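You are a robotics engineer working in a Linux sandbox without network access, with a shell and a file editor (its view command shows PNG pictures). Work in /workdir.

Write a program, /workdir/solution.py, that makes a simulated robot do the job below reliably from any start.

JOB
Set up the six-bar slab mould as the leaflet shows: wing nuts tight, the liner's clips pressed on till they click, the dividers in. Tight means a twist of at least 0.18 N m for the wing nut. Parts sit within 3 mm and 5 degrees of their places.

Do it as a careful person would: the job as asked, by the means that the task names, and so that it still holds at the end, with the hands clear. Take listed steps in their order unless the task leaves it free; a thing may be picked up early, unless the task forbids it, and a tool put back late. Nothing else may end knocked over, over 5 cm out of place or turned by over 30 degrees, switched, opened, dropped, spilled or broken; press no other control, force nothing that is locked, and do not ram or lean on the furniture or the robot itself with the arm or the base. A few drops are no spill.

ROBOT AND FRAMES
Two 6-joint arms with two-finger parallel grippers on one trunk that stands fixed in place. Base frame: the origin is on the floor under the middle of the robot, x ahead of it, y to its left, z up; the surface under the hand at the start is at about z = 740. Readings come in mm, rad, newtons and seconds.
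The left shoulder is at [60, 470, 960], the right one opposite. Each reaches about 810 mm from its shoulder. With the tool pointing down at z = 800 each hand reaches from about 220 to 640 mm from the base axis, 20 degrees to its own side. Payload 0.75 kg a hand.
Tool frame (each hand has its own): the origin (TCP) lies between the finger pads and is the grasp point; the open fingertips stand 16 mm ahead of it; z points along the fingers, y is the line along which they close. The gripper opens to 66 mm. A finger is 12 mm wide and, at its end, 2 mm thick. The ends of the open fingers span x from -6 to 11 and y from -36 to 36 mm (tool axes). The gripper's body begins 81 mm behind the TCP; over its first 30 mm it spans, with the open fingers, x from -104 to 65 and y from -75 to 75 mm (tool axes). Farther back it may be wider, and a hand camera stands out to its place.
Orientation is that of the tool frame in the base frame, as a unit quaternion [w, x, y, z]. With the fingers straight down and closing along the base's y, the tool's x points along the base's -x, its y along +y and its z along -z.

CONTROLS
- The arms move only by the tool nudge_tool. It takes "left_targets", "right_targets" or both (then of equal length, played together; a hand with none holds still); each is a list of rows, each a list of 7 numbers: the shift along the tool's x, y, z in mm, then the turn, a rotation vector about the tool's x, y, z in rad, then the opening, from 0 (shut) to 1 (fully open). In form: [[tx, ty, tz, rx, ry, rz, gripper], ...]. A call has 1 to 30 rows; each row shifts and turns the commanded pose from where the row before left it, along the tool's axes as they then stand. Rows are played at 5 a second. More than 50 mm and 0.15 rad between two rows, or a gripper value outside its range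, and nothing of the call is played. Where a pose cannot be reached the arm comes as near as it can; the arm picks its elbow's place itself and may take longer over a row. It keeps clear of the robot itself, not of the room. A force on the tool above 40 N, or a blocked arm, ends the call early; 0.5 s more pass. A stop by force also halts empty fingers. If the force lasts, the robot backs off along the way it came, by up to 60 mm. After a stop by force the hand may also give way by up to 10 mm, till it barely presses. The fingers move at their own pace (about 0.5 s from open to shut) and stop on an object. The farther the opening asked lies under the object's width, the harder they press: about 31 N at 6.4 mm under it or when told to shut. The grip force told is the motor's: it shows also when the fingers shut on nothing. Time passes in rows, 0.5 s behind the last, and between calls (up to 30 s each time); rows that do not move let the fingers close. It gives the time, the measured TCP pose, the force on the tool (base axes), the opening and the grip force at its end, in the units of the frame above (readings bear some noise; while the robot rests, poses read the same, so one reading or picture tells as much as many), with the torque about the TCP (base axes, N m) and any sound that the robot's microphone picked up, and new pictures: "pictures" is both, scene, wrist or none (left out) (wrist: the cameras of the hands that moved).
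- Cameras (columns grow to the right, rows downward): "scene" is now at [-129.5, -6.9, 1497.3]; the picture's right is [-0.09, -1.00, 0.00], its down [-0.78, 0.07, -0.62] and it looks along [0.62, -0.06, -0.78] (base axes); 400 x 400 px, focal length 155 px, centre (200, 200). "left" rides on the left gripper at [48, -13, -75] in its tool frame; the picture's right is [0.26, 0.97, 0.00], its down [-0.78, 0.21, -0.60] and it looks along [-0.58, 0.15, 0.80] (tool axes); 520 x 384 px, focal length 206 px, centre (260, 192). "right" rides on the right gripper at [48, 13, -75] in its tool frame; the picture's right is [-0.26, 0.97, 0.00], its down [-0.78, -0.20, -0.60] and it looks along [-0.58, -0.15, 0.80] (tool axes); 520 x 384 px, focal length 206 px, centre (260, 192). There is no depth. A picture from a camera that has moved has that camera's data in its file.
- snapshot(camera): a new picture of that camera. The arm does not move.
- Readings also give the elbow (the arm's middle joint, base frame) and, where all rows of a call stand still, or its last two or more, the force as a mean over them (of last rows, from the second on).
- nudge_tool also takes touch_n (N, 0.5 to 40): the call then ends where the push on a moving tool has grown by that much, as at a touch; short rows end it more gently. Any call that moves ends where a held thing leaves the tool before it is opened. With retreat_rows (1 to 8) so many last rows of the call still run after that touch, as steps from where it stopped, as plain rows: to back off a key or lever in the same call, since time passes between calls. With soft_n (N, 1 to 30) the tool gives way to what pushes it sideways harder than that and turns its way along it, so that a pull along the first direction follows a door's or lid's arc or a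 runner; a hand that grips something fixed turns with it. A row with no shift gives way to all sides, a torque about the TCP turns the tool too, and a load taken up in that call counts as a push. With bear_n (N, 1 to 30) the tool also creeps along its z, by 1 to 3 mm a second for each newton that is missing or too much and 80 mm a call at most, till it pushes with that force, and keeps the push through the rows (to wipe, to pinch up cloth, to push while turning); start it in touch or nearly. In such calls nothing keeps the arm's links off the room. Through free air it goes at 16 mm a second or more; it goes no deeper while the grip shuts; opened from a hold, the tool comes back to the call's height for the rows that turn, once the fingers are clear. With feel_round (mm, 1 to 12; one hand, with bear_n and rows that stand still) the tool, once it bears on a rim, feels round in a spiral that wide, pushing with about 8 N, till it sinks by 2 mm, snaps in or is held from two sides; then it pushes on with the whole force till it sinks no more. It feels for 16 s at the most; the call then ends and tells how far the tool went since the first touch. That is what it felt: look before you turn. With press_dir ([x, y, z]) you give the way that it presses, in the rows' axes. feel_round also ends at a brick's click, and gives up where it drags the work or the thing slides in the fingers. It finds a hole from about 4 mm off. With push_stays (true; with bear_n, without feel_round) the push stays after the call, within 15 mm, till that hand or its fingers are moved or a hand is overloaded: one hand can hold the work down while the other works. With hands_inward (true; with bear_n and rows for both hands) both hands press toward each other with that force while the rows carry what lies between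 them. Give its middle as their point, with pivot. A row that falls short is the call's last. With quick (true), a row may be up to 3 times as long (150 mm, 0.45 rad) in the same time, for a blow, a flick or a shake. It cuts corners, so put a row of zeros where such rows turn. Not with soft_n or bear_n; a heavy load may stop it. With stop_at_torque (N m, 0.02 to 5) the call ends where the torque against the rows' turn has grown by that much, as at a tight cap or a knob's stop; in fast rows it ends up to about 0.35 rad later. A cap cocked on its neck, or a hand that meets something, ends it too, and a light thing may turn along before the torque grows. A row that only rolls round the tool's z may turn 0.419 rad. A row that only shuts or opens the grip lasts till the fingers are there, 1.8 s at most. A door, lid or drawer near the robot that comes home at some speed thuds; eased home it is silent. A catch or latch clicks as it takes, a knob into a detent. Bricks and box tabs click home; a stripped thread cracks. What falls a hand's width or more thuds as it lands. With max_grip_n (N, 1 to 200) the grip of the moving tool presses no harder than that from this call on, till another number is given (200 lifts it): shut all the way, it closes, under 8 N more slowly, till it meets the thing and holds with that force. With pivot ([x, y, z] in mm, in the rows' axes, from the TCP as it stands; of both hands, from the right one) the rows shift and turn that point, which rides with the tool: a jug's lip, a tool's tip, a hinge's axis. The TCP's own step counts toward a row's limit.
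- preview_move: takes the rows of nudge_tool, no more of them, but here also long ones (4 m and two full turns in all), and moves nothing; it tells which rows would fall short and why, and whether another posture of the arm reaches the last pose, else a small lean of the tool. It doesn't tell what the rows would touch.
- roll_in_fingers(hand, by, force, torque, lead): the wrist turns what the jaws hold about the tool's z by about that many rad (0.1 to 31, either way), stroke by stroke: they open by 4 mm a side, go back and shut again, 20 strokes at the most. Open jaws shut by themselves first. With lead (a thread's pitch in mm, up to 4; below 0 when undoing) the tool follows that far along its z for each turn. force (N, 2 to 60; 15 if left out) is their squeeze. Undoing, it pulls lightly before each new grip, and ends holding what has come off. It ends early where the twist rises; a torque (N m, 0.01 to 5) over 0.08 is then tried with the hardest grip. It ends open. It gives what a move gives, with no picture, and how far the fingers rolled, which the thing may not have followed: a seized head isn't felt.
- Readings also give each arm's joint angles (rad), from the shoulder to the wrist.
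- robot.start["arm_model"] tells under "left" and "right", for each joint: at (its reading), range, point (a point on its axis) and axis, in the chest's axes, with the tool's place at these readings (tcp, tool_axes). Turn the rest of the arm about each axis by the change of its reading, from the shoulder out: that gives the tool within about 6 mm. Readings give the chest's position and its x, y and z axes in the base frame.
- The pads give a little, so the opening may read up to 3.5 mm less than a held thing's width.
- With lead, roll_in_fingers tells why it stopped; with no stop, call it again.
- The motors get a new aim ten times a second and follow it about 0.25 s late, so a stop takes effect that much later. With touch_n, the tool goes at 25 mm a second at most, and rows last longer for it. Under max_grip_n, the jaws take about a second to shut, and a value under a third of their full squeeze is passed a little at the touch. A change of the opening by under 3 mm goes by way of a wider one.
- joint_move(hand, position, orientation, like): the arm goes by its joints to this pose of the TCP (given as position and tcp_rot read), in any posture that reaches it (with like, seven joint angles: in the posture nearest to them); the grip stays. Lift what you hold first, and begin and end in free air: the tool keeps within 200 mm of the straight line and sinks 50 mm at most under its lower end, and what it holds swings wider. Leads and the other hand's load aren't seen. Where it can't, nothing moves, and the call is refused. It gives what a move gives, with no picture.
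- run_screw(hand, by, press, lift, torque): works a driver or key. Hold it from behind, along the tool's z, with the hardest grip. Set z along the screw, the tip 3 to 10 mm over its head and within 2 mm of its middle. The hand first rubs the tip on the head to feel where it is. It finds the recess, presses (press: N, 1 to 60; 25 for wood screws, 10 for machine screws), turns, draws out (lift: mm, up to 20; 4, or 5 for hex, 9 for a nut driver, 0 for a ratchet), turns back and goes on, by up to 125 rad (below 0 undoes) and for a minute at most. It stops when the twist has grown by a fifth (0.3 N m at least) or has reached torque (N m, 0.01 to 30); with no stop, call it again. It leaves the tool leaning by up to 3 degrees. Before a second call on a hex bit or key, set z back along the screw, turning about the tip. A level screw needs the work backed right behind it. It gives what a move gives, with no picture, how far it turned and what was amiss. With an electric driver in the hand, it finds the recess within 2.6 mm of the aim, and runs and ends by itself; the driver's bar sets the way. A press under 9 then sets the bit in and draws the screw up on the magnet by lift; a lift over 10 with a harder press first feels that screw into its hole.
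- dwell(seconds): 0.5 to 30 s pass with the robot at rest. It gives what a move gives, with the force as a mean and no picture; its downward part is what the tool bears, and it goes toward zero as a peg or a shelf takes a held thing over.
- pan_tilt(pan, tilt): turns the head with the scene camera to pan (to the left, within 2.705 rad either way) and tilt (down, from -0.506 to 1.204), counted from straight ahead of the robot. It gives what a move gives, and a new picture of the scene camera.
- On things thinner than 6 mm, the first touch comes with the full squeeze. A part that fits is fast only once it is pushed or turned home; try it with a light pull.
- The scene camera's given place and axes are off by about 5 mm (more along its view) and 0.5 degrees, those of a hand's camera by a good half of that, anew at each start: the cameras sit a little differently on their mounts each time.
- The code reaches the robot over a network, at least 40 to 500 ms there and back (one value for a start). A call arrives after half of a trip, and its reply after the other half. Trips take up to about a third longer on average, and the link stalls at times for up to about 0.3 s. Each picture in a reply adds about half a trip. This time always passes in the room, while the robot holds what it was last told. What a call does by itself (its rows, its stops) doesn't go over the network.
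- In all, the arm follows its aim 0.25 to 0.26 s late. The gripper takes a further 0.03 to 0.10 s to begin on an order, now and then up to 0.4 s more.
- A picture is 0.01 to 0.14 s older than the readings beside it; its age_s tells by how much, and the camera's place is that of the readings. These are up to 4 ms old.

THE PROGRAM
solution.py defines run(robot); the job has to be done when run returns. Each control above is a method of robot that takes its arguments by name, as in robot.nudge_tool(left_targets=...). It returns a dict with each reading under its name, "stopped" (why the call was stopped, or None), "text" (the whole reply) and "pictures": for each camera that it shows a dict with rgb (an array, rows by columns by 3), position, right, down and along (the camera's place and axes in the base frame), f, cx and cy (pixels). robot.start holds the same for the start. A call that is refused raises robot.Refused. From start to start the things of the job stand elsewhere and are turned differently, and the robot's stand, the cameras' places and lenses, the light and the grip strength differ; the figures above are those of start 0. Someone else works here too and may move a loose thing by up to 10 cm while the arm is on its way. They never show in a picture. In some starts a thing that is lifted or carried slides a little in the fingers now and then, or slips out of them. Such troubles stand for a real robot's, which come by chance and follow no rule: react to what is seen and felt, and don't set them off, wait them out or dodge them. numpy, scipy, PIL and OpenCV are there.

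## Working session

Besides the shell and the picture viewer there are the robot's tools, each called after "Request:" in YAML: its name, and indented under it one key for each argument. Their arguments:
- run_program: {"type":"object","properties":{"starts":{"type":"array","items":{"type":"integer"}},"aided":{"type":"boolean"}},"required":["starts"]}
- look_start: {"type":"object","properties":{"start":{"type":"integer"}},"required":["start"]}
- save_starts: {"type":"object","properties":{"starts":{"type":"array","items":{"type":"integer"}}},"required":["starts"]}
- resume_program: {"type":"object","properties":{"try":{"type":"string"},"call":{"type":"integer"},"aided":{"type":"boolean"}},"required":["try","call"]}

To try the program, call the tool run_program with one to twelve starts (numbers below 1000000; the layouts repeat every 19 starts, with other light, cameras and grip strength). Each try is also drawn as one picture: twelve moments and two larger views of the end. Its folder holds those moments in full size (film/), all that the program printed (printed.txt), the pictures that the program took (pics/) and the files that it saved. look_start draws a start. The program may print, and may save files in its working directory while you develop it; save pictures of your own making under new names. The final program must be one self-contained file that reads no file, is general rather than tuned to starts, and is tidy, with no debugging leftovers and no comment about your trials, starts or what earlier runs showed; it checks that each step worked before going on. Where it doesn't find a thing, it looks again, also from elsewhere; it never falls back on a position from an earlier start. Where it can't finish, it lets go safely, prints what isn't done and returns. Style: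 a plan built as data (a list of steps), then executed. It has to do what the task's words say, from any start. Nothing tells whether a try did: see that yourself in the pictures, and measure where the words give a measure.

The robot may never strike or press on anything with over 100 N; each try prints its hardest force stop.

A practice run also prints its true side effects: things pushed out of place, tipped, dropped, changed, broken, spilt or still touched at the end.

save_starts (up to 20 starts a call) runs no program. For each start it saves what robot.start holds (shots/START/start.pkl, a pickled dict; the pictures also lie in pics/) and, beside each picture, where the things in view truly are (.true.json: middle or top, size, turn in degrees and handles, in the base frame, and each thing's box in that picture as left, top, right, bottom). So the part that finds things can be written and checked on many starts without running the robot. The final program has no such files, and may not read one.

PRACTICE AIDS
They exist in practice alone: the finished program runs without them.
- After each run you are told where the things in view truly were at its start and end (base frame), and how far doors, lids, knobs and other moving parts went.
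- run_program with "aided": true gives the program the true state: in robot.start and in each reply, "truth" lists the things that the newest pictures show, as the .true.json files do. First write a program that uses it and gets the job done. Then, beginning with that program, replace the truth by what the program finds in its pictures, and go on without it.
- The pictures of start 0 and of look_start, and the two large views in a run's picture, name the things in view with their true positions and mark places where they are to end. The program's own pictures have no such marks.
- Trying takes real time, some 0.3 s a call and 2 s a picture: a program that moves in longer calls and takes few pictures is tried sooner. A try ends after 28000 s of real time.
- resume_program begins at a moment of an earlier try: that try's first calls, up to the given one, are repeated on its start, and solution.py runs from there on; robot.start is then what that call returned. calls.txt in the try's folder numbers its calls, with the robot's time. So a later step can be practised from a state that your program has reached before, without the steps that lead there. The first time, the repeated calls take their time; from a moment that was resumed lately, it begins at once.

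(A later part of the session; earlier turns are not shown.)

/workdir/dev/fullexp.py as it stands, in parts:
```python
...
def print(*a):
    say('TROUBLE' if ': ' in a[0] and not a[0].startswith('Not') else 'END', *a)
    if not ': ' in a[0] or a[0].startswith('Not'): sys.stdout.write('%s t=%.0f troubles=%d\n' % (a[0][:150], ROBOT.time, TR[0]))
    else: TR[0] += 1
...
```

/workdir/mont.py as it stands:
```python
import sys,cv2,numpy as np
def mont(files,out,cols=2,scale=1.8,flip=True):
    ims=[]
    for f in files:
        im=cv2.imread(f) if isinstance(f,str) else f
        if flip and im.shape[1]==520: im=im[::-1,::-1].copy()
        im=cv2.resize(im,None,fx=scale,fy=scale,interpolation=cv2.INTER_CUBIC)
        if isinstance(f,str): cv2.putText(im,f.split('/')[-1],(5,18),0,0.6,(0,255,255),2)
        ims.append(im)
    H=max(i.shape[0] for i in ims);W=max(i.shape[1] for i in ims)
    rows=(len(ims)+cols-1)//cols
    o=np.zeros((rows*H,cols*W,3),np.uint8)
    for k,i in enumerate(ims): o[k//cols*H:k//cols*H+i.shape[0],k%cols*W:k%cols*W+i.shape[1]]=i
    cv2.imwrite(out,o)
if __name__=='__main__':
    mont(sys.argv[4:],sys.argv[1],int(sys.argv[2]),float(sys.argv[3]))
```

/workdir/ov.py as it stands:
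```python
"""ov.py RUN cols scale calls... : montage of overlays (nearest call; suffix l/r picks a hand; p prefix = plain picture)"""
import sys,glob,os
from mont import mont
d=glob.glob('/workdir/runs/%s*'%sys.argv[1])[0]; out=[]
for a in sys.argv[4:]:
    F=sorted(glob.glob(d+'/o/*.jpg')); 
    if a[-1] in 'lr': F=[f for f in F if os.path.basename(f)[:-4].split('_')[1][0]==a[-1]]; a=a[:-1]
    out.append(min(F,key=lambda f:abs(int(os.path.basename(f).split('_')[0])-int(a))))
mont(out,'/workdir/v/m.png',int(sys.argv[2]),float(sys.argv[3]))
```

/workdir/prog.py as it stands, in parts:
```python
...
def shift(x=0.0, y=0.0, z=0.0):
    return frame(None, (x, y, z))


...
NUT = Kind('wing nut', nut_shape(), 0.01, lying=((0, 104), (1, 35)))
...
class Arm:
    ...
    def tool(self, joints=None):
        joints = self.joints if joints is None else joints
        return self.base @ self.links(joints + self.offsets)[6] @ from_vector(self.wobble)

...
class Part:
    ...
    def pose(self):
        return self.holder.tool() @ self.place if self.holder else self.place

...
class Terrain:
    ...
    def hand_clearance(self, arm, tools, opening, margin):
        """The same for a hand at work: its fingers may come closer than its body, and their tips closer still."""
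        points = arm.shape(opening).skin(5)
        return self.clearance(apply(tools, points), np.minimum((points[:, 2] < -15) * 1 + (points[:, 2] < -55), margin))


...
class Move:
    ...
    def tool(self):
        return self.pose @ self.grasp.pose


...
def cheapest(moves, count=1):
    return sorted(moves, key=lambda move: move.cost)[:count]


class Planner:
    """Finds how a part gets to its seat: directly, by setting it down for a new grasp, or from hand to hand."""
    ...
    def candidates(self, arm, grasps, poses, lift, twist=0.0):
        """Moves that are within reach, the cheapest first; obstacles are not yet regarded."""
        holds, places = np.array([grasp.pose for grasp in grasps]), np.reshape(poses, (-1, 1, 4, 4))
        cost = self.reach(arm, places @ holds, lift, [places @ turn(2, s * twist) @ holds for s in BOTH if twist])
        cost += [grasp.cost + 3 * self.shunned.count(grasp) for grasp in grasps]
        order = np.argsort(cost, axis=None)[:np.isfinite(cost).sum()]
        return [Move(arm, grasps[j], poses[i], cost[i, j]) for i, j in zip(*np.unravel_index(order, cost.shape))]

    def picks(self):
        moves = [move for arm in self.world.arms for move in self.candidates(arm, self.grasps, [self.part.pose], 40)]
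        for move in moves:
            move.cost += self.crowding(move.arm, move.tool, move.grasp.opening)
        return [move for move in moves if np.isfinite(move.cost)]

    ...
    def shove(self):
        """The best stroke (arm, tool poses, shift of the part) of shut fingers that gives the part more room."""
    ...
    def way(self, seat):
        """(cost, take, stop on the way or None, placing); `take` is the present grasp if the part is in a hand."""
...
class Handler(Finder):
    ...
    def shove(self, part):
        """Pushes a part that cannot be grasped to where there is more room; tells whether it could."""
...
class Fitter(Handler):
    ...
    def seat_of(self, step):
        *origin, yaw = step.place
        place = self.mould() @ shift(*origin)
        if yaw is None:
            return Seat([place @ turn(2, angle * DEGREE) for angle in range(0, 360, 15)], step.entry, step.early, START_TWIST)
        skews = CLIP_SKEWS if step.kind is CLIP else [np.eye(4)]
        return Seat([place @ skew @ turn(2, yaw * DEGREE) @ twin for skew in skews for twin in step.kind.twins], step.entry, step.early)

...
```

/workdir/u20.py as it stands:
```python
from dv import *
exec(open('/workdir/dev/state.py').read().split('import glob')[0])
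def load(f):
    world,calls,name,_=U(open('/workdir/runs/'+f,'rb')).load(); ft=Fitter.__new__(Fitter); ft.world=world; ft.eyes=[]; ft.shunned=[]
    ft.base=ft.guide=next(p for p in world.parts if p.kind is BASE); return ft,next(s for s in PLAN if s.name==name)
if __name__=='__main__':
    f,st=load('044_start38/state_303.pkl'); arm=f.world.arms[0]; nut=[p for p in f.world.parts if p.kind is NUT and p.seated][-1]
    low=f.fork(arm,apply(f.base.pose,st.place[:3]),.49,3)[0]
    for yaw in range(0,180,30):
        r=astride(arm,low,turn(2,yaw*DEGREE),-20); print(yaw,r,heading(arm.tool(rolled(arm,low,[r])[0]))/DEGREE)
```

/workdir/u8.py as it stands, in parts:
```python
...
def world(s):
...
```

View /workdir/v/m.png

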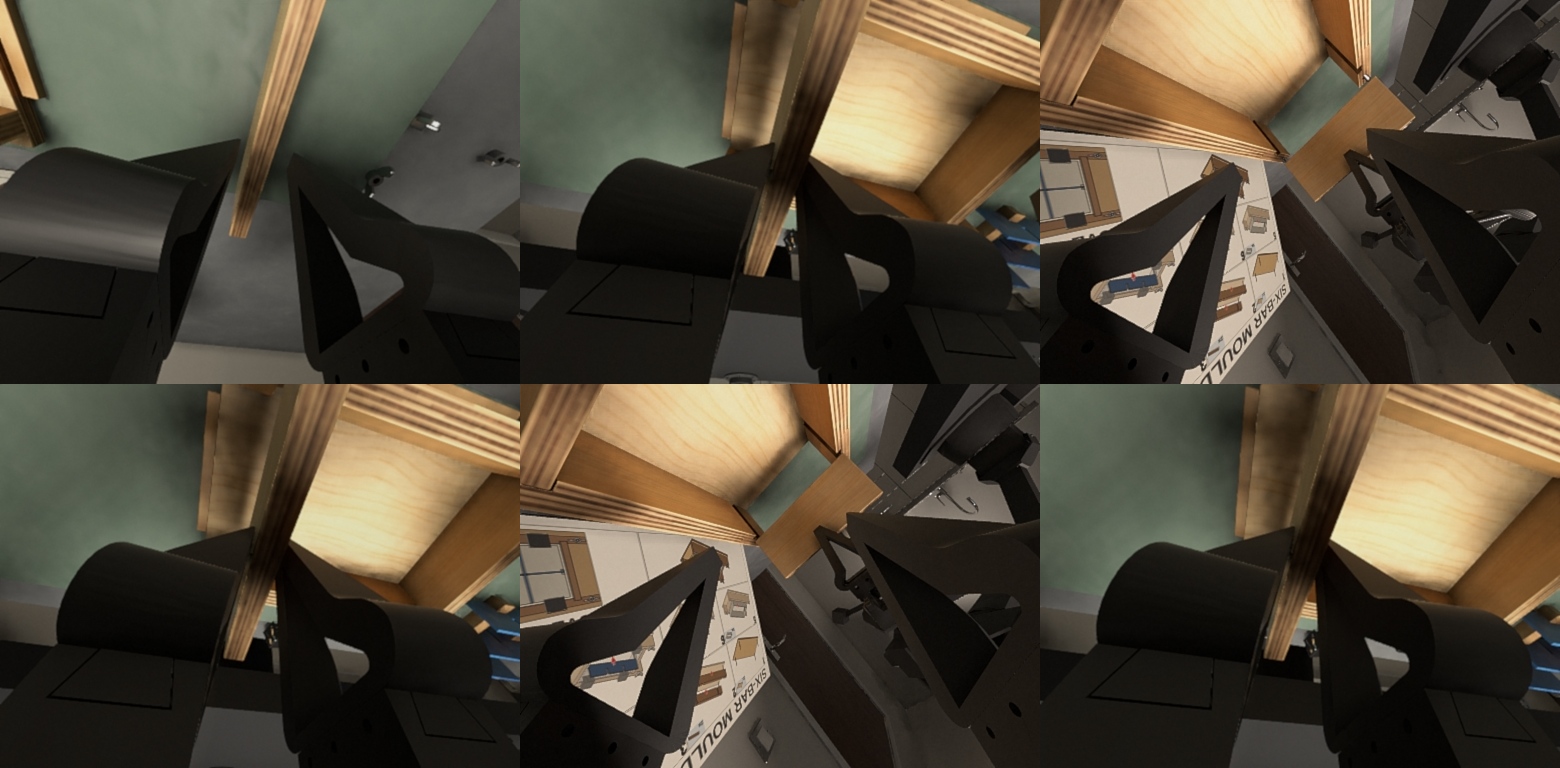

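```bash
cd /workdir && ls runs/054_start156/o | awk -F_ '$1>=150 && $1<=171' | tr '\n' ' '; python3 ov.py 054_start156 3 1.0 153l 155l 159r 160l 161r 170l
```

```text
152_left.jpg 153_left.jpg 154_left.jpg 155_left.jpg 159_right.jpg 160_left.jpg 161_right.jpg 170_left.jpg 
```

View /workdir/v/m.png

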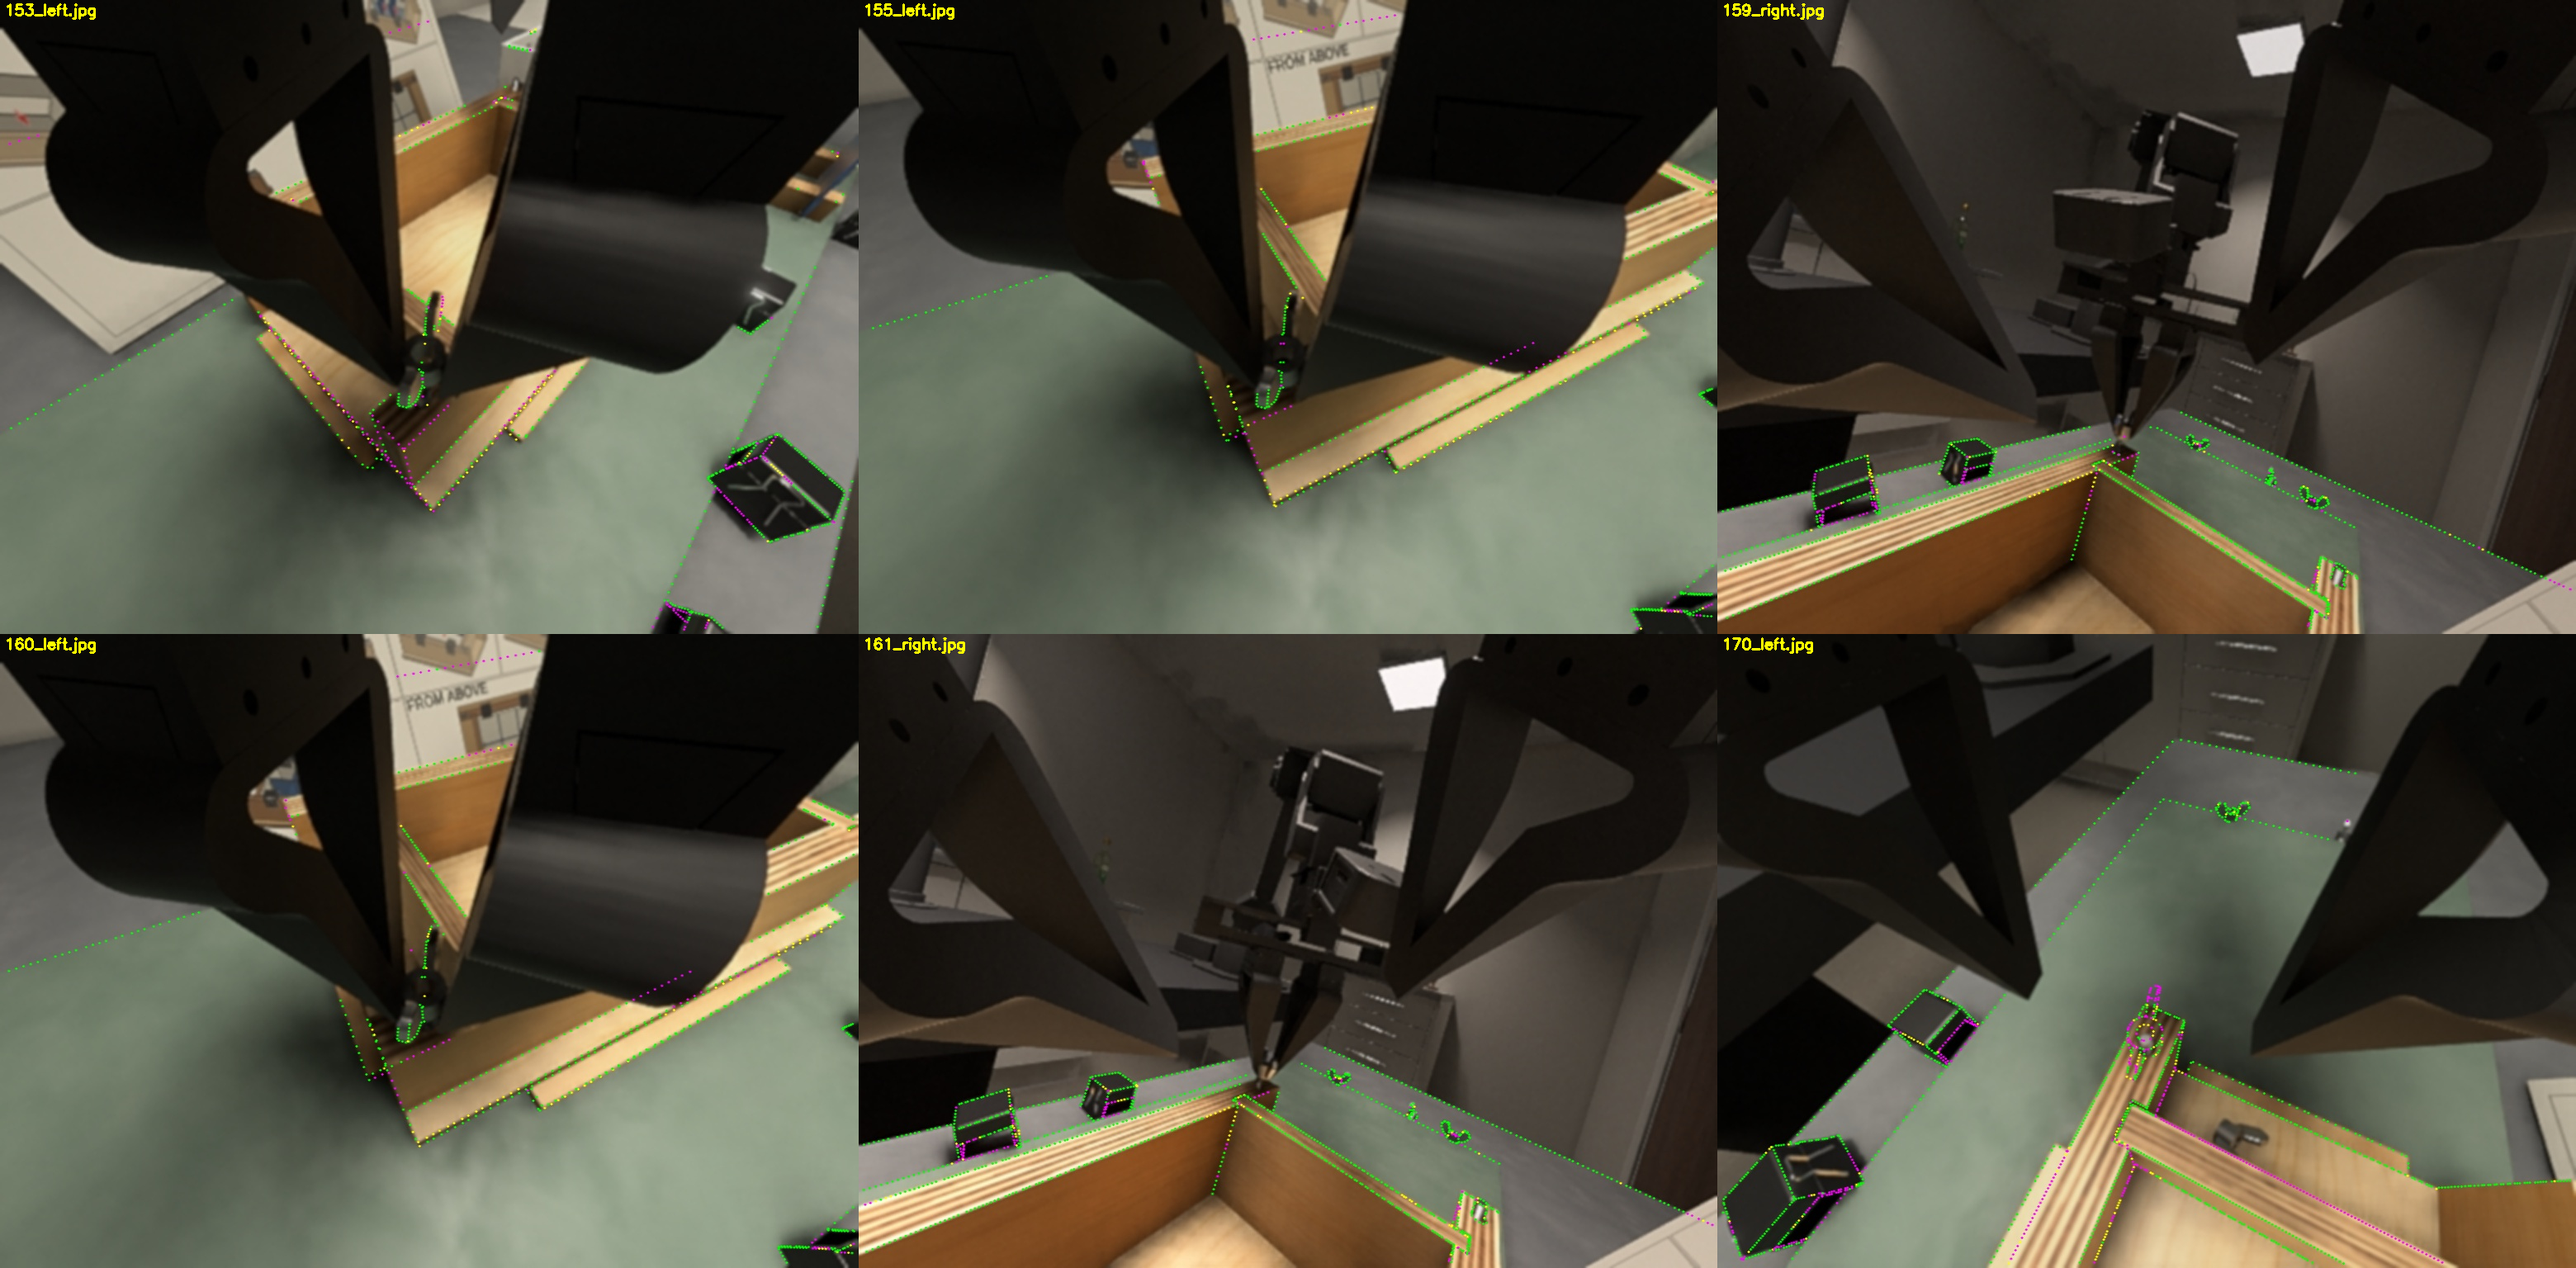

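```bash
cd /workdir && export OMP_NUM_THREADS=1 && cat src/e_world.py | sed -n 1,242p
```

```text
# ---------------------------------------------------------------- what is known about the scene

ARM_STATES, MAX_PARTS = 24, 18
WOBBLE = spread(0.4, 0.14)  # the part of an arm's error that changes with its posture
EDGE_ON = spread((4, 0, 4), (0, 4, 0))  # what a hand's camera cannot tell about a plate between its fingers


def in_part_axes(covariance, place):
    carry = adjoint(inverse(place))
    return carry @ covariance @ carry.T


class Part:
    """A thing on the table or in a hand; `place` is its pose on the board or in the holder's tool,
    `goal` its pose on the base, `slack` the covariance of a jump that it may make at any time,
    and `refusals` how often it has not gone home where it sits."""

    def __init__(self, kind, place, slot):
        self.kind, self.place, self.slot = kind, place, slot
        self.holder, self.goal, self.slack = None, None, None
        self.inspected, self.seated, self.refusals, self.misses, self.sightings = False, False, 0, 0, 0

    @property
    def pose(self):
        return self.holder.tool() @ self.place if self.holder else self.place

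    @property
    def middle(self):
        return apply(self.pose, self.kind.shape.centre)


class World:
    """The Kalman filter. For each arm it has six states each for the joints' offsets, the shoulder's pose,
    the camera's mount and the wobble; for each part it has six."""

    def __init__(self, reply, board):
        self.arms = [Arm('left', 1, reply, board), Arm('right', -1, reply, board)]
        self.board, self.parts = Part(BOARD, np.eye(4), None), []
        self.surveyed, self.missing = False, []
        self.covariance = np.eye(2 * ARM_STATES + 6 * MAX_PARTS)
        self.common = np.zeros((len(self.covariance), 6))  # how a motion of the board shows in the states
        for i, arm in enumerate(self.arms):
            arm.slot = i * ARM_STATES
            for k, block_ in enumerate((np.diag((np.array([1, 1, 1, 1.3, 1.3, 4]) * DEGREE) ** 2), spread(2.5, 0.3),
                                        spread((2, 2, 4), 0.35), WOBBLE)):
                self.forget(arm.slot + 6 * k, block_)
            self.common[arm.slot + 6:arm.slot + 12] = adjoint(inverse(arm.base))
        self.covariance += self.common @ spread((14, 10, 2), (0.1, 0.1, 0.9)) @ self.common.T

    def forget(self, slot, covariance):
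        states = slice(slot, slot + 6)
        self.covariance[states] = self.covariance[:, states] = 0
        self.covariance[states, states] = covariance

    def add(self, kind, pose, covariance):
        taken = {part.slot for part in self.parts}
        slot = next(slot for slot in range(2 * ARM_STATES, len(self.covariance), 6) if slot not in taken)
        self.parts.append(Part(kind, pose, slot))
        self.forget(slot, covariance)
        return self.parts[-1]

    def put(self, part, pose, covariance, holder=None):
        """Sets a part's pose anew, on the table or in a hand."""
        if part.holder:
            part.holder.held = None
        part.holder, part.place = holder, inverse(holder.tool()) @ pose if holder else pose
        part.misses, part.slack = 0, None
        if holder:
            holder.held, holder.hold = part, holder.opening
        self.forget(part.slot, covariance)

    def lose(self, part):
        """Forgets a part; it has to be looked for near where it was last."""
        self.put(part, part.pose, np.eye(6))
        self.parts.remove(part)
        self.missing.append(part)
        part.seated = False

    def loosen(self, part, covariance):
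        self.covariance[part.slot:part.slot + 6, part.slot:part.slot + 6] += covariance

    def jolt(self):
        """Allows for the loose board, and the mould between its battens, having been pushed a little."""
        mould = np.zeros(self.common.shape)
        for part in self.parts:
            mould[part.slot:part.slot + 6] = part.seated * adjoint(inverse(part.pose))
        for motion, size in ((self.common, 1.0), (mould, 0.5)):
            self.covariance += motion @ spread((size, size, 0), (0, 0, size / 10)) @ motion.T

    def other(self, arm):
        return self.arms[arm is self.arms[0]]

    def things(self, without=()):
        return [(part.kind.shape, part.pose) for part in [self.board] + self.parts if part not in without]

    def read(self, reply):
        for arm in self.arms:
            before = arm.joints
            arm.read(reply)
            kept = np.exp(-norm((arm.joints - before) * LEVER) / 150)
            states = slice(arm.slot + 18, arm.slot + 24)
            arm.wobble = arm.wobble * kept
            self.covariance[states] *= kept
            self.covariance[:, states] *= kept
            self.covariance[states, states] += (1 - kept ** 2) * WOBBLE

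    def tool_motion(self, arm):
        """How the states move the tool, in the board's axes."""
        result = np.zeros((6, len(self.covariance)))
        origins, axes = arm.axes([arm.base @ link for link in arm.links(arm.joints + arm.offsets)])
        result[:, arm.slot:arm.slot + 6] = np.c_[np.cross(origins, axes), axes].T
        result[:, arm.slot + 6:arm.slot + 12] = adjoint(arm.base)
        result[:, arm.slot + 18:arm.slot + 24] = adjoint(arm.tool())
        return result

    def part_motion(self, part):
        result = self.tool_motion(part.holder) if part.holder else np.zeros((6, len(self.covariance)))
        if part.slot:
            result[:, part.slot:part.slot + 6] = adjoint(part.pose)
        return result

    def seen_motion(self, part, arm):
        """How the states move a part against an arm's camera, in the part's axes."""
        camera = self.tool_motion(arm)
        camera[:, arm.slot + 12:arm.slot + 18] = adjoint(arm.camera())
        return adjoint(inverse(part.pose)) @ (self.part_motion(part) - camera)

    def doubt(self, part):
        """How far, in mm, the rim of a part may lie from where it is believed to be."""
        if not part.slot:
            return 0.0
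        variances = np.diag(self.covariance)[part.slot:part.slot + 6]
        return np.sqrt(variances[:3].sum() + variances[3:].sum() * part.kind.shape.radius ** 2 / 2)

    def correct(self, link, information, pull):
        """Kalman update by a measurement of `link @ states`, given in information form."""
        cross = self.covariance @ link.T
        gain = cross @ inverse(np.eye(len(link)) + information @ link @ cross)
        change = gain @ pull
        self.covariance -= gain @ information @ cross.T
        self.covariance = (self.covariance + self.covariance.T) / 2
        for arm in self.arms:
            offsets, base, mount, wobble = change[arm.slot:arm.slot + ARM_STATES].reshape(4, 6)
            arm.offsets, arm.wobble = arm.offsets + offsets, arm.wobble + wobble
            arm.base, arm.mount = arm.base @ from_vector(base), arm.mount @ from_vector(mount)
        for part in self.parts:
            part.place = part.place @ from_vector(change[part.slot:part.slot + 6])

    def view(self, arm, picture):
        view = View(picture, arm.camera())
        other = self.other(arm)
        view.hide([apply(arm.tool(), solid.points) for solid in arm.shape().solids[:6]]
                  + [apply(other.tool(), solid.points) for solid in other.shape().solids]
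                  + [other.cloud(other.joints)[-len(FOREARM_SKIN)::3]])
        if len(arm.tints) < 5:
            arm.tints.append(view.green_tint(self.things()))
        view.tones -= np.median(arm.tints, 0)
        return view

    def measure(self, arm, view, part, others, tries=1):
        """Fits one part to a view and learns from it."""
        close = norm(part.middle - view.camera[:3, 3]) < 125
        shape, pose = close and part.kind.close_up or part.kind.shape, part.pose
        link = self.seen_motion(part, arm)
        floor = spread(0.15, 0.15 / shape.radius / DEGREE)
        prior = link @ self.covariance @ link.T + floor
        fit = best_fit([view], shape, pose, prior, others, tries)
        edge_on = part.holder is arm and part.kind in PLATES
        bias = in_part_axes(EDGE_ON, part.place) * edge_on
        for growth, enough, needed in ((1, 0.5, 0.66), (9, 0.45, 0.76)) if edge_on else ((1, 0.8, 0.62), (9, 0.55, 0.74)):
            if part.slack is not None and fit and fit.count >= 12 and fit.share < enough:
                wide = best_fit([view], shape, pose, prior + growth * part.slack, others, 6)
                if wide is None or wide.share < max(needed, fit.share + 0.1):
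                    continue
                jump = to_vector(inverse(pose) @ wide.pose)
                if part.holder and part.kind.small and not part.holder.fills_jaws(part.place @ from_vector(jump)):
                    continue
                if wide.share * wide.count - fit.share * fit.count > 10 + 3 * jump @ inverse(prior + part.slack) @ jump:
                    note('jump', arm.name, part.kind.name, fit.share * 100, fit.count, wide.share * 100, wide.count, to_vector(inverse(pose) @ wide.pose))
                    self.loosen(part, growth * part.slack)
                    fit, prior, bias = wide, prior + growth * part.slack, bias / 9
        if fit is None or fit.count < 12:
            return None
        if fit.share < 0.5:
            part.misses += fit.count > 25
            return fit
        part.misses, part.sightings, arm.sightings = 0, part.sightings + 1, arm.sightings + 1
        damping = inverse(np.eye(6) + fit.information @ (floor + bias))
        pull = (fit.information + inverse(prior)) @ to_vector(inverse(pose) @ fit.pose)
        self.correct(link, damping @ fit.information, damping @ pull)
        view.camera = arm.camera()
        return fit

    def absorb(self, arm, picture):
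        """Learns from a hand's picture, from the best known part to the least known one."""
        view = self.view(arm, picture)
        if not arm.sightings:
            self.measure(arm, view, Part(EMPTY_NEST, np.eye(4), None), [], tries=6)
        for part in sorted([self.board] + self.parts, key=self.doubt):
            self.measure(arm, view, part, self.things([part]))
        return view


def leaflet_height(x, y):
    """The room that the leaflet takes up, which leans behind the board."""
    return np.clip((x - 180) * 2.2 - 3 * np.maximum(np.abs(y - 10) - 235, 0), TABLE, 270)


def heights(things, xs, ys):
    """The height of the highest of these things over each point of a square grid."""
    result = np.full((len(xs), len(ys)), TABLE, np.float32)
    solids = [apply(pose, solid.points) for shape, pose in things for solid in shape.solids]
    for points in sorted(solids, key=lambda points: points[:, 2].max()):
        cells = np.rint((points[:, 1::-1] - (ys[0], xs[0])) / (xs[1] - xs[0]) * 8).astype(np.int32)
        cv2.fillConvexPoly(result, cv2.convexHull(cells), float(points[:, 2].max()), shift=3)
    return result


class Terrain:
    """Height map of all that stands on the table, the leaflet and the robot's deck, grown by three margins."""
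    CELL, CORNER, CELLS = 2.0, np.array([-500.0, -760.0]), (560, 760)
    MARGINS = ((1, 0.0), (2, 3.0), (5, 10.0))  # cells sideways, mm upward

    def __init__(self, world, without=()):
        x, y = (self.CORNER[i] + self.CELL * np.arange(self.CELLS[i]) for i in (0, 1))
        tops = heights(world.things([arm.held for arm in world.arms] + list(without)), x, y)
        deck = np.where(x[:, None] < world.arms[0].base[0, 3] + 130, 95, TABLE if world.surveyed else 100)
        tops = np.maximum(tops, np.maximum(leaflet_height(x[:, None], y), deck).astype(np.float32))
        self.maps = np.array([cv2.dilate(tops, cv2.getStructuringElement(cv2.MORPH_ELLIPSE, (2 * cells + 1,) * 2)) + up
                              for cells, up in self.MARGINS])

    def clearance(self, points, margin):
        """Height of the lowest point over the terrain; `margin` may differ from point to point."""
        cells = np.clip(np.rint((points[..., :2] - self.CORNER) / self.CELL), 0, np.array(self.CELLS) - 1).astype(int)
        return (points[..., 2] - self.maps[margin, cells[..., 0], cells[..., 1]]).min(-1)

    def hand_clearance(self, arm, tools, opening, margin):
        """The same for a hand at work: its fingers may come closer than its body, and their tips closer still."""
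        points = arm.shape(opening).skin(5)
        return self.clearance(apply(tools, points), np.minimum((points[:, 2] < -15) * 1 + (points[:, 2] < -55), margin))
```

```bash
cd /workdir && export OMP_NUM_THREADS=1 && cat src/b_shapes.py
```

```text
# ---------------------------------------------------------------- models of the things

# Tones of each material (see `tones`) on a face that looks up and on an upright one, and how much its hue varies.
COLOURS = {
    'room': ((4.3, 0.1, -0.2), (4.3, 0.1, -0.2), 0.6), 'table': ((4.9, 0, 0), (4.0, 0, -0.1), 0.12),
    'green': ((4.95, -0.23, -0.23), (3.9, 0.1, -0.5), 0.15), 'base': ((5.5, 0.08, -0.4), (3.9, 0.7, -1.2), 0.3),
    'wood': ((5.15, 0.5, -0.7), (4.35, 0.7, -1.2), 0.33), 'batten': ((5.3, 0.4, -0.65), (4.0, 0.45, -0.85), 0.3),
    'white': ((5.5, 0.05, -0.07), (5.05, 0.07, -0.16), 0.15), 'blue': ((5.2, -0.85, 0.6), (4.2, -0.5, 0.5), 0.35),
    'steel': ((5.1, 0.05, -0.1), (4.5, 0.1, -0.2), 0.5), 'hole': ((3.7, 0.7, -1.0), (3.7, 0.7, -1.0), 0.8),
    'black': ((4.4, 0.05, -0.05), (3.7, 0.0, -0.2), 0.38), 'gloss': ((4.2, 0.05, -0.1), (3.7, 0.2, -0.4), 0.7),
    'wire': ((5.0, 0.1, -0.25), (5.0, 0.1, -0.25), 0.7)}
MATERIALS = list(COLOURS)
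MAX_FACES = 14


class Solid:
    """A convex piece of one material."""

    def __init__(self, points, material):
        self.points, self.material = np.array(points, float), MATERIALS.index(material)
        self.hull = ConvexHull(self.points)
        _, first = np.unique(np.round(self.hull.equations, 4), axis=0, return_index=True)
        planes = self.hull.equations[first]
        self.planes = np.resize(planes, (MAX_FACES, 4))
        on_plane = (np.abs(self.points @ planes[:, :3].T + planes[:, 3]) < 1e-3).astype(int)
        self.edges = self.points[np.argwhere(np.triu(on_plane @ on_plane.T >= 2, 1))]
        self.corners = np.array(list(product(*zip(self.points.min(0), self.points.max(0)))))

    def skin(self, step):
        """Points all over the surface, about `step` apart."""
        found = []
        for a, b, c in self.points[self.hull.simplices]:
            count = int(2 * max(norm(b - a), norm(c - a), norm(c - b)) / step) + 1
            i, j = np.triu_indices(count + 1)
            found.append(a + np.outer(i, b - a) / count + np.outer(count - j, c - a) / count)
        found = np.vstack(found)
        _, first = np.unique(np.floor(found / step), axis=0, return_index=True)
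        return np.vstack([self.points, found[first]])


def block(xs, ys, zs, material):
    return Solid(list(product(xs, ys, zs)), material)


def taper(low, high, material):
    """The solid between two rectangles, each given as (xs, ys, z)."""
    return Solid([(x, y, z) for xs, ys, z in (low, high) for x in xs for y in ys], material)


def rod(x, y, radius, zs, material):
    angles = np.arange(12) * np.pi / 6
    return Solid([(x + radius * np.cos(a), y + radius * np.sin(a), z) for a in angles for z in zs], material)


class Shape:
    """Solids that move as one, with points along their edges."""

    def __init__(self, solids, step=1.0):
        self.solids = solids
        self.planes = np.array([solid.planes for solid in solids])
        self.corners = np.array([solid.corners for solid in solids])
        self.materials = np.array([solid.material for solid in solids])
        self.points = np.vstack([solid.points for solid in solids])
        self.low, self.high = self.points.min(0), self.points.max(0)
        self.centre, self.radius = (self.low + self.high) / 2, norm(self.high - self.low) / 2
        dots, steps = [], []
        for start, end in np.vstack([solid.edges for solid in solids]):
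            count = int(round(norm(end - start) / step))
            dots += [start + np.outer(np.arange(count) + 0.5, end - start) / max(count, 1)]
            steps += [np.tile((end - start) / max(count, 1), (count, 1))]
        self.dots, self.steps = np.vstack(dots), np.vstack(steps)

    @lru_cache(maxsize=None)
    def skin(self, step):
        return np.vstack([solid.skin(step) for solid in self.solids])


def depth_outside(shape, points):
    """Roughly how far each point lies outside a shape; negative inside."""
    return (points @ np.swapaxes(shape.planes[..., :3], 1, 2) + shape.planes[:, None, :, 3]).max(2).min(0)


BOTH = (1, -1)
TABLE = -9.4
BASE_X, BASE_TOP, WALL_TOP, STUD_TOP = 40.0, 14.0, 76.0, 84.0
STUD_X, STUD_Y, GROOVE_Y, LINER_FLOOR = 74.0, 128.0, 101.5, 4.0


def board_shape():
    """The table, the board, the battens round the base and the rack of the dividers."""
    solids = [block((-150, 150), (-425, 425), (TABLE, -0.6), 'green'),
              block((-204, 612), (-600, 600), (TABLE - 30, TABLE), 'table')]
    for s in BOTH:
        solids += [block((BASE_X + s * 96, BASE_X + s * 106), (-87, 87), (0, 7), 'batten'),
                   block((BASE_X - 57.5, BASE_X + 57.5), (s * 146, s * 156), (0, 7), 'batten')]
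        solids += [block(xs, (-308 + s * 40, -292 + s * 40), (0, 20), 'batten')
                   for xs in ((-140, -127), (-123, -82), (-78, -37), (-33, -20))]
    return Shape(solids, 2.0)


def base_shape(x0=0.0):
    studs = [rod(x0 + x * STUD_X, y * STUD_Y, 2.8, (BASE_TOP, STUD_TOP), 'steel') for x, y in product(BOTH, BOTH)]
    return Shape([block((x0 - 95, x0 + 95), (-145, 145), (2, BASE_TOP), 'base')] + studs)


def long_wall_shape():
    """Its grooves are on the +y side."""
    solids = [block((-145, 145), (-9, 3), (0, 62), 'wood'),
              block((7 - GROOVE_Y, GROOVE_Y - 7), (3, 9), (0, 62), 'wood')]
    for s in BOTH:
        solids += [block((s * (GROOVE_Y + 7), s * 145), (3, 9), (0, 62), 'wood'),
                   rod(s * STUD_Y, 0, 3.6, (-0.05, 62.05), 'hole')]
    return Shape(solids)


def liner_shape():
    solids = [block((-94, 94), (-64, 64), (0, LINER_FLOOR), 'white')]
    for s in BOTH:
        solids += [block((-94, 94), (s * 60, s * 64), (0, 62), 'white'),
                   block((s * 90, s * 94), (-64, 64), (0, 62), 'white')]
        solids += [block((s * 85, s * 90), (k * 2.1, k * 4.1), (LINER_FLOOR, 44), 'white') for k in BOTH]
    return Shape(solids)


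def divider_shape(half_length, slots, back):
    """A plate whose slots, at the given places along it, leave only the heights `back`."""
    ends = [-half_length] + [x + s * 2.6 for x in slots for s in (-1, 1)] + [half_length]
    solids = [block(ends[i:i + 2], (-1.5, 1.5), (0, 56), 'blue') for i in range(0, len(ends), 2)]
    return Shape(solids + [block((-half_length, half_length), (-1.5, 1.5), back, 'blue')])


def clip_shape(close):
    """From close by its sides mirror what is near, and its wire handles show."""
    coat = 'gloss' if close else 'black'
    bends = np.array([(-9, 4.7), (-4.1, 17.5), (-6.6, 26), (-5.3, 26.9), (5.3, 26.9), (6.6, 26), (4.1, 17.5), (9, 4.7)])
    solids = [block((-15.3, 15.3), (-13.7, 13.7), (17.5, 28.5), coat)]
    for s in BOTH:
        hip, knee, toe = (((-16, 16), (s * (outer - 1.4), s * outer), z) for outer, z in ((13.7, 17.5), (14.1, 5.5), (15.5, 0)))
        solids += [taper(knee, hip, coat), taper(toe, knee, coat)]
        for ends in (bends[[i, i + 1]] for i in (0, 1, 3, 5, 6) if close):
            across = unit(ends[1] - ends[0])[::-1] * (0.65, -0.65)
            solids.append(Solid([(x, s * (14.5 + 0.6 * abs(k)), z) for k in (-1, 0, 1) for x, z in ends + k * across], 'wire'))
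    return Shape(solids)


def nut_shape():
    outline = ((6, 2), (12, 4.2), (17.5, 12.5), (14.6, 17.5), (11.6, 18), (9.1, 17.8), (6, 9))
    wings = [Solid([(s * x, y, z) for x, z in outline for y in (-1.3, 1.3)], 'steel') for s in BOTH]
    return Shape([rod(0, 0, 6.3, (0, 9), 'steel'), rod(0, 0, 3.1, (8, 9.05), 'hole')] + wings)


@lru_cache(maxsize=None)
def hand_shape(opening, side):
    """Fingers, gripper body, camera and wrist in the tool's axes; the camera is turned to one side."""
    solids = []
    for s in BOTH:
        tip, knuckle, root, foot = (
            (xs, (s * (opening / 2 + inner), s * (opening / 2 + outer)), z) for xs, inner, outer, z in (
                ((-5, 6), 0, 2.5, 16), ((-17, 19.5), 3, 23, -38), ((-24, 28), 5, 26, -58), ((-24, 24), 0, 26, -81)))
        solids += [taper(tip, knuckle, 'black'), taper(knuckle, root, 'black'), taper(root, foot, 'black')]
    camera = apply(turn(2, -0.26 * side), list(product((28, 63), (-20, 20), (-111, -72))))
    solids += [block((-30, 30), (-75, 75), (-111, -81), 'black'), Solid(camera, 'black'),
               block((-104, -30), (-24, 24), (-122, -81), 'black'), block((-36, 36), (-36, 36), (-235, -111), 'black')]
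    return Shape(solids, 50.0)


HALF_TURN = turn(2, np.pi)


@dataclass(frozen=True, eq=False)
class Kind:
    name: str
    shape: Shape
    mass: float = 0.0
    twins: tuple = (np.eye(4), HALF_TURN)  # the poses in which it looks the same
    lying: tuple = ()  # the turns (axis, degrees) at which it can lie other than upright
    close_up: Shape = None  # with details that show only from close by

    @property
    def small(self):
        return self.shape.radius < 40

    @property
    def material(self):
        return MATERIALS[self.shape.materials[0]]

    def resting(self, rotation):
        """The pose in which it is turned so and rests on the origin."""
        points = apply(rotation, self.shape.points)
        return shift(*-(points.min(0) + points.max(0))[:2] / 2, -points[:, 2].min()) @ rotation

    def rests(self):
        """The poses in which it stands or lies on the origin."""
        return [self.resting(turn(axis, angle * DEGREE)) for axis, angle in ((0, 0),) + self.lying]


def upended(height):
    return shift(z=height) @ turn(1, np.pi)


BOARD = Kind('board', board_shape())
BASE = Kind('base', base_shape())
EMPTY_NEST = Kind('board with the base', Shape(BOARD.shape.solids + base_shape(BASE_X).solids))
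LONG_WALL = Kind('long wall', long_wall_shape(), 0.19, (np.eye(4), upended(62)), ((0, 90), (0, -90)))
END_WALL = Kind('end wall', Shape([block((-70.5, 70.5), (-6, 6), (0, 62), 'wood')]), 0.06,
                (np.eye(4), HALF_TURN, upended(62), upended(62) @ HALF_TURN), ((0, 90),))
NUT = Kind('wing nut', nut_shape(), 0.01, lying=((0, 104), (1, 35)))
LINER = Kind('liner', liner_shape(), 0.2)
CLIP = Kind('clip', clip_shape(False), 0.01, lying=((0, 90), (1, 90), (0, 180)), close_up=clip_shape(True))
LONG_DIVIDER = Kind('long divider', divider_shape(89, (-30, 30), (0, 27)), 0.03, lying=((0, 90),))
SHORT_DIVIDER = Kind('short divider', divider_shape(59, (0,), (29, 56)), 0.02, lying=((0, 90),))
PLATES = (LONG_WALL, END_WALL, LONG_DIVIDER, SHORT_DIVIDER)
```

```bash
cd /workdir && export OMP_NUM_THREADS=1 && cat > u30.py <<'E'
from u20 import *
f,st=load('054_start156/state_457.pkl')
nut=[p for p in f.world.parts if p.kind is NUT and not p.seated][0]
print(nut.pose.round(2), nut.middle, nut.inspected)
pl=Planner(f.world,nut)
t=time.time(); P=pl.picks(); print('picks',len(P),time.time()-t)
for m in cheapest(P,8): print(m.arm.name,m.grasp.width,round(m.cost,1),m.tool[:3,2].round(2))
C=[m for arm in f.world.arms for m in pl.candidates(arm,pl.grasps,[nut.pose],40)]
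print('cands',len(C))
R=sorted([(min(pl.terrain.hand_clearance(m.arm,np.array([m.tool@shift(z=-b) for b in (0,15,45)]),m.grasp.opening,1)),m.arm.name,m.grasp.width,m.tool[:3,2].round(2).tolist()) for m in C],reverse=True)
for r in R[:8]: print(r)
print('way',pl.way(f.seat_of(st)))
print('shove',pl.shove())
E
python3 u30.py
```

```text
[[  0.3    0.09   0.95   7.76]
 [  0.91   0.26  -0.31 129.12]
 [ -0.28   0.96  -0.    20.98]
 [  0.     0.     0.     1.  ]] [ 16.32 126.32  20.95] True
picks 0 0.2018122673034668
cands 116
(np.float64(-50.50488736615234), 'left', 35, [-0.09, -0.26, -0.96])
(np.float64(-50.50806361023872), 'left', 35, [-0.09, -0.26, -0.96])
(np.float64(-51.27216117616547), 'left', 35, [0.08, -0.31, -0.95])
(np.float64(-51.30068332919561), 'left', 35, [-0.25, -0.21, -0.95])
(np.float64(-51.43581203713495), 'left', 35, [0.08, -0.31, -0.95])
(np.float64(-51.47059016976854), 'left', 35, [-0.25, -0.21, -0.95])
(np.float64(-51.9744453639461), 'left', 35, [0.24, -0.35, -0.9])
(np.float64(-51.99886059795565), 'left', 35, [-0.41, -0.14, -0.9])
way None
shove None
```

```bash
cd /workdir && for r in 047 048 049 050 051 052 054; do for d in runs/${r}_*; do t=$(grep STEP $d/log.txt | tail -1 | sed 's/.*\[[0-9]* \([0-9]*\)s.*/\1/'); echo "$(basename $d) t=$t $(grep -c DROP $d/log.txt) $(grep TROUBLE $d/log.txt | grep -i 'slipped\|left the tool\|turned in\|not where' | sed 's/TROUBLE //' | cut -c1-90 | tr '\n' ';')"; done; done 2>/dev/null | cut -c1-330
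```

```text
047_start38 t= 0 
048_start38 t= 0 
049_start38 t= 0 
050_start38 t=1471 0 
050_start39 t=1772 0 tighten the far left wing nut: the left arm was stopped: stopped in row 2 (left hand): the;
050_start41 t=364 0 put in the right end wall: the end wall slipped out of the fingers;
050_start42 t=1534 0 
050_start45 t=940 0 
050_start48 t=1691 0 put in the right end wall: the end wall slipped out of the fingers;start the far left wing nut: the wing nut slipped out of the fingers;start the far left wing nut: the wing nut is not where it was;
051_start38 t=432 0 
051_start39 t=503 0 
051_start42 t=385 0 
051_start43 t=403 0 
051_start45 t=778 0 
051_start49 t=196 0 
052_start57 t=2806 0 
052_start58 t=2115 0 put in the right end wall: the end wall slipped out of the fingers;press on the far right clip: the clip is not where it was;
052_start60 t=2407 0 
052_start64 t=2113 0 
052_start66 t=1639 0 
052_start67 t=2437 0 start the far right wing nut: the wing nut is not where it was;
054_start152 t=2064 0 
054_start153 t=2098 0 
054_start156 t=1333 0 
054_start159 t=2079 0 
054_start167 t=1570 0 
054_start169 t=1975 0 
```

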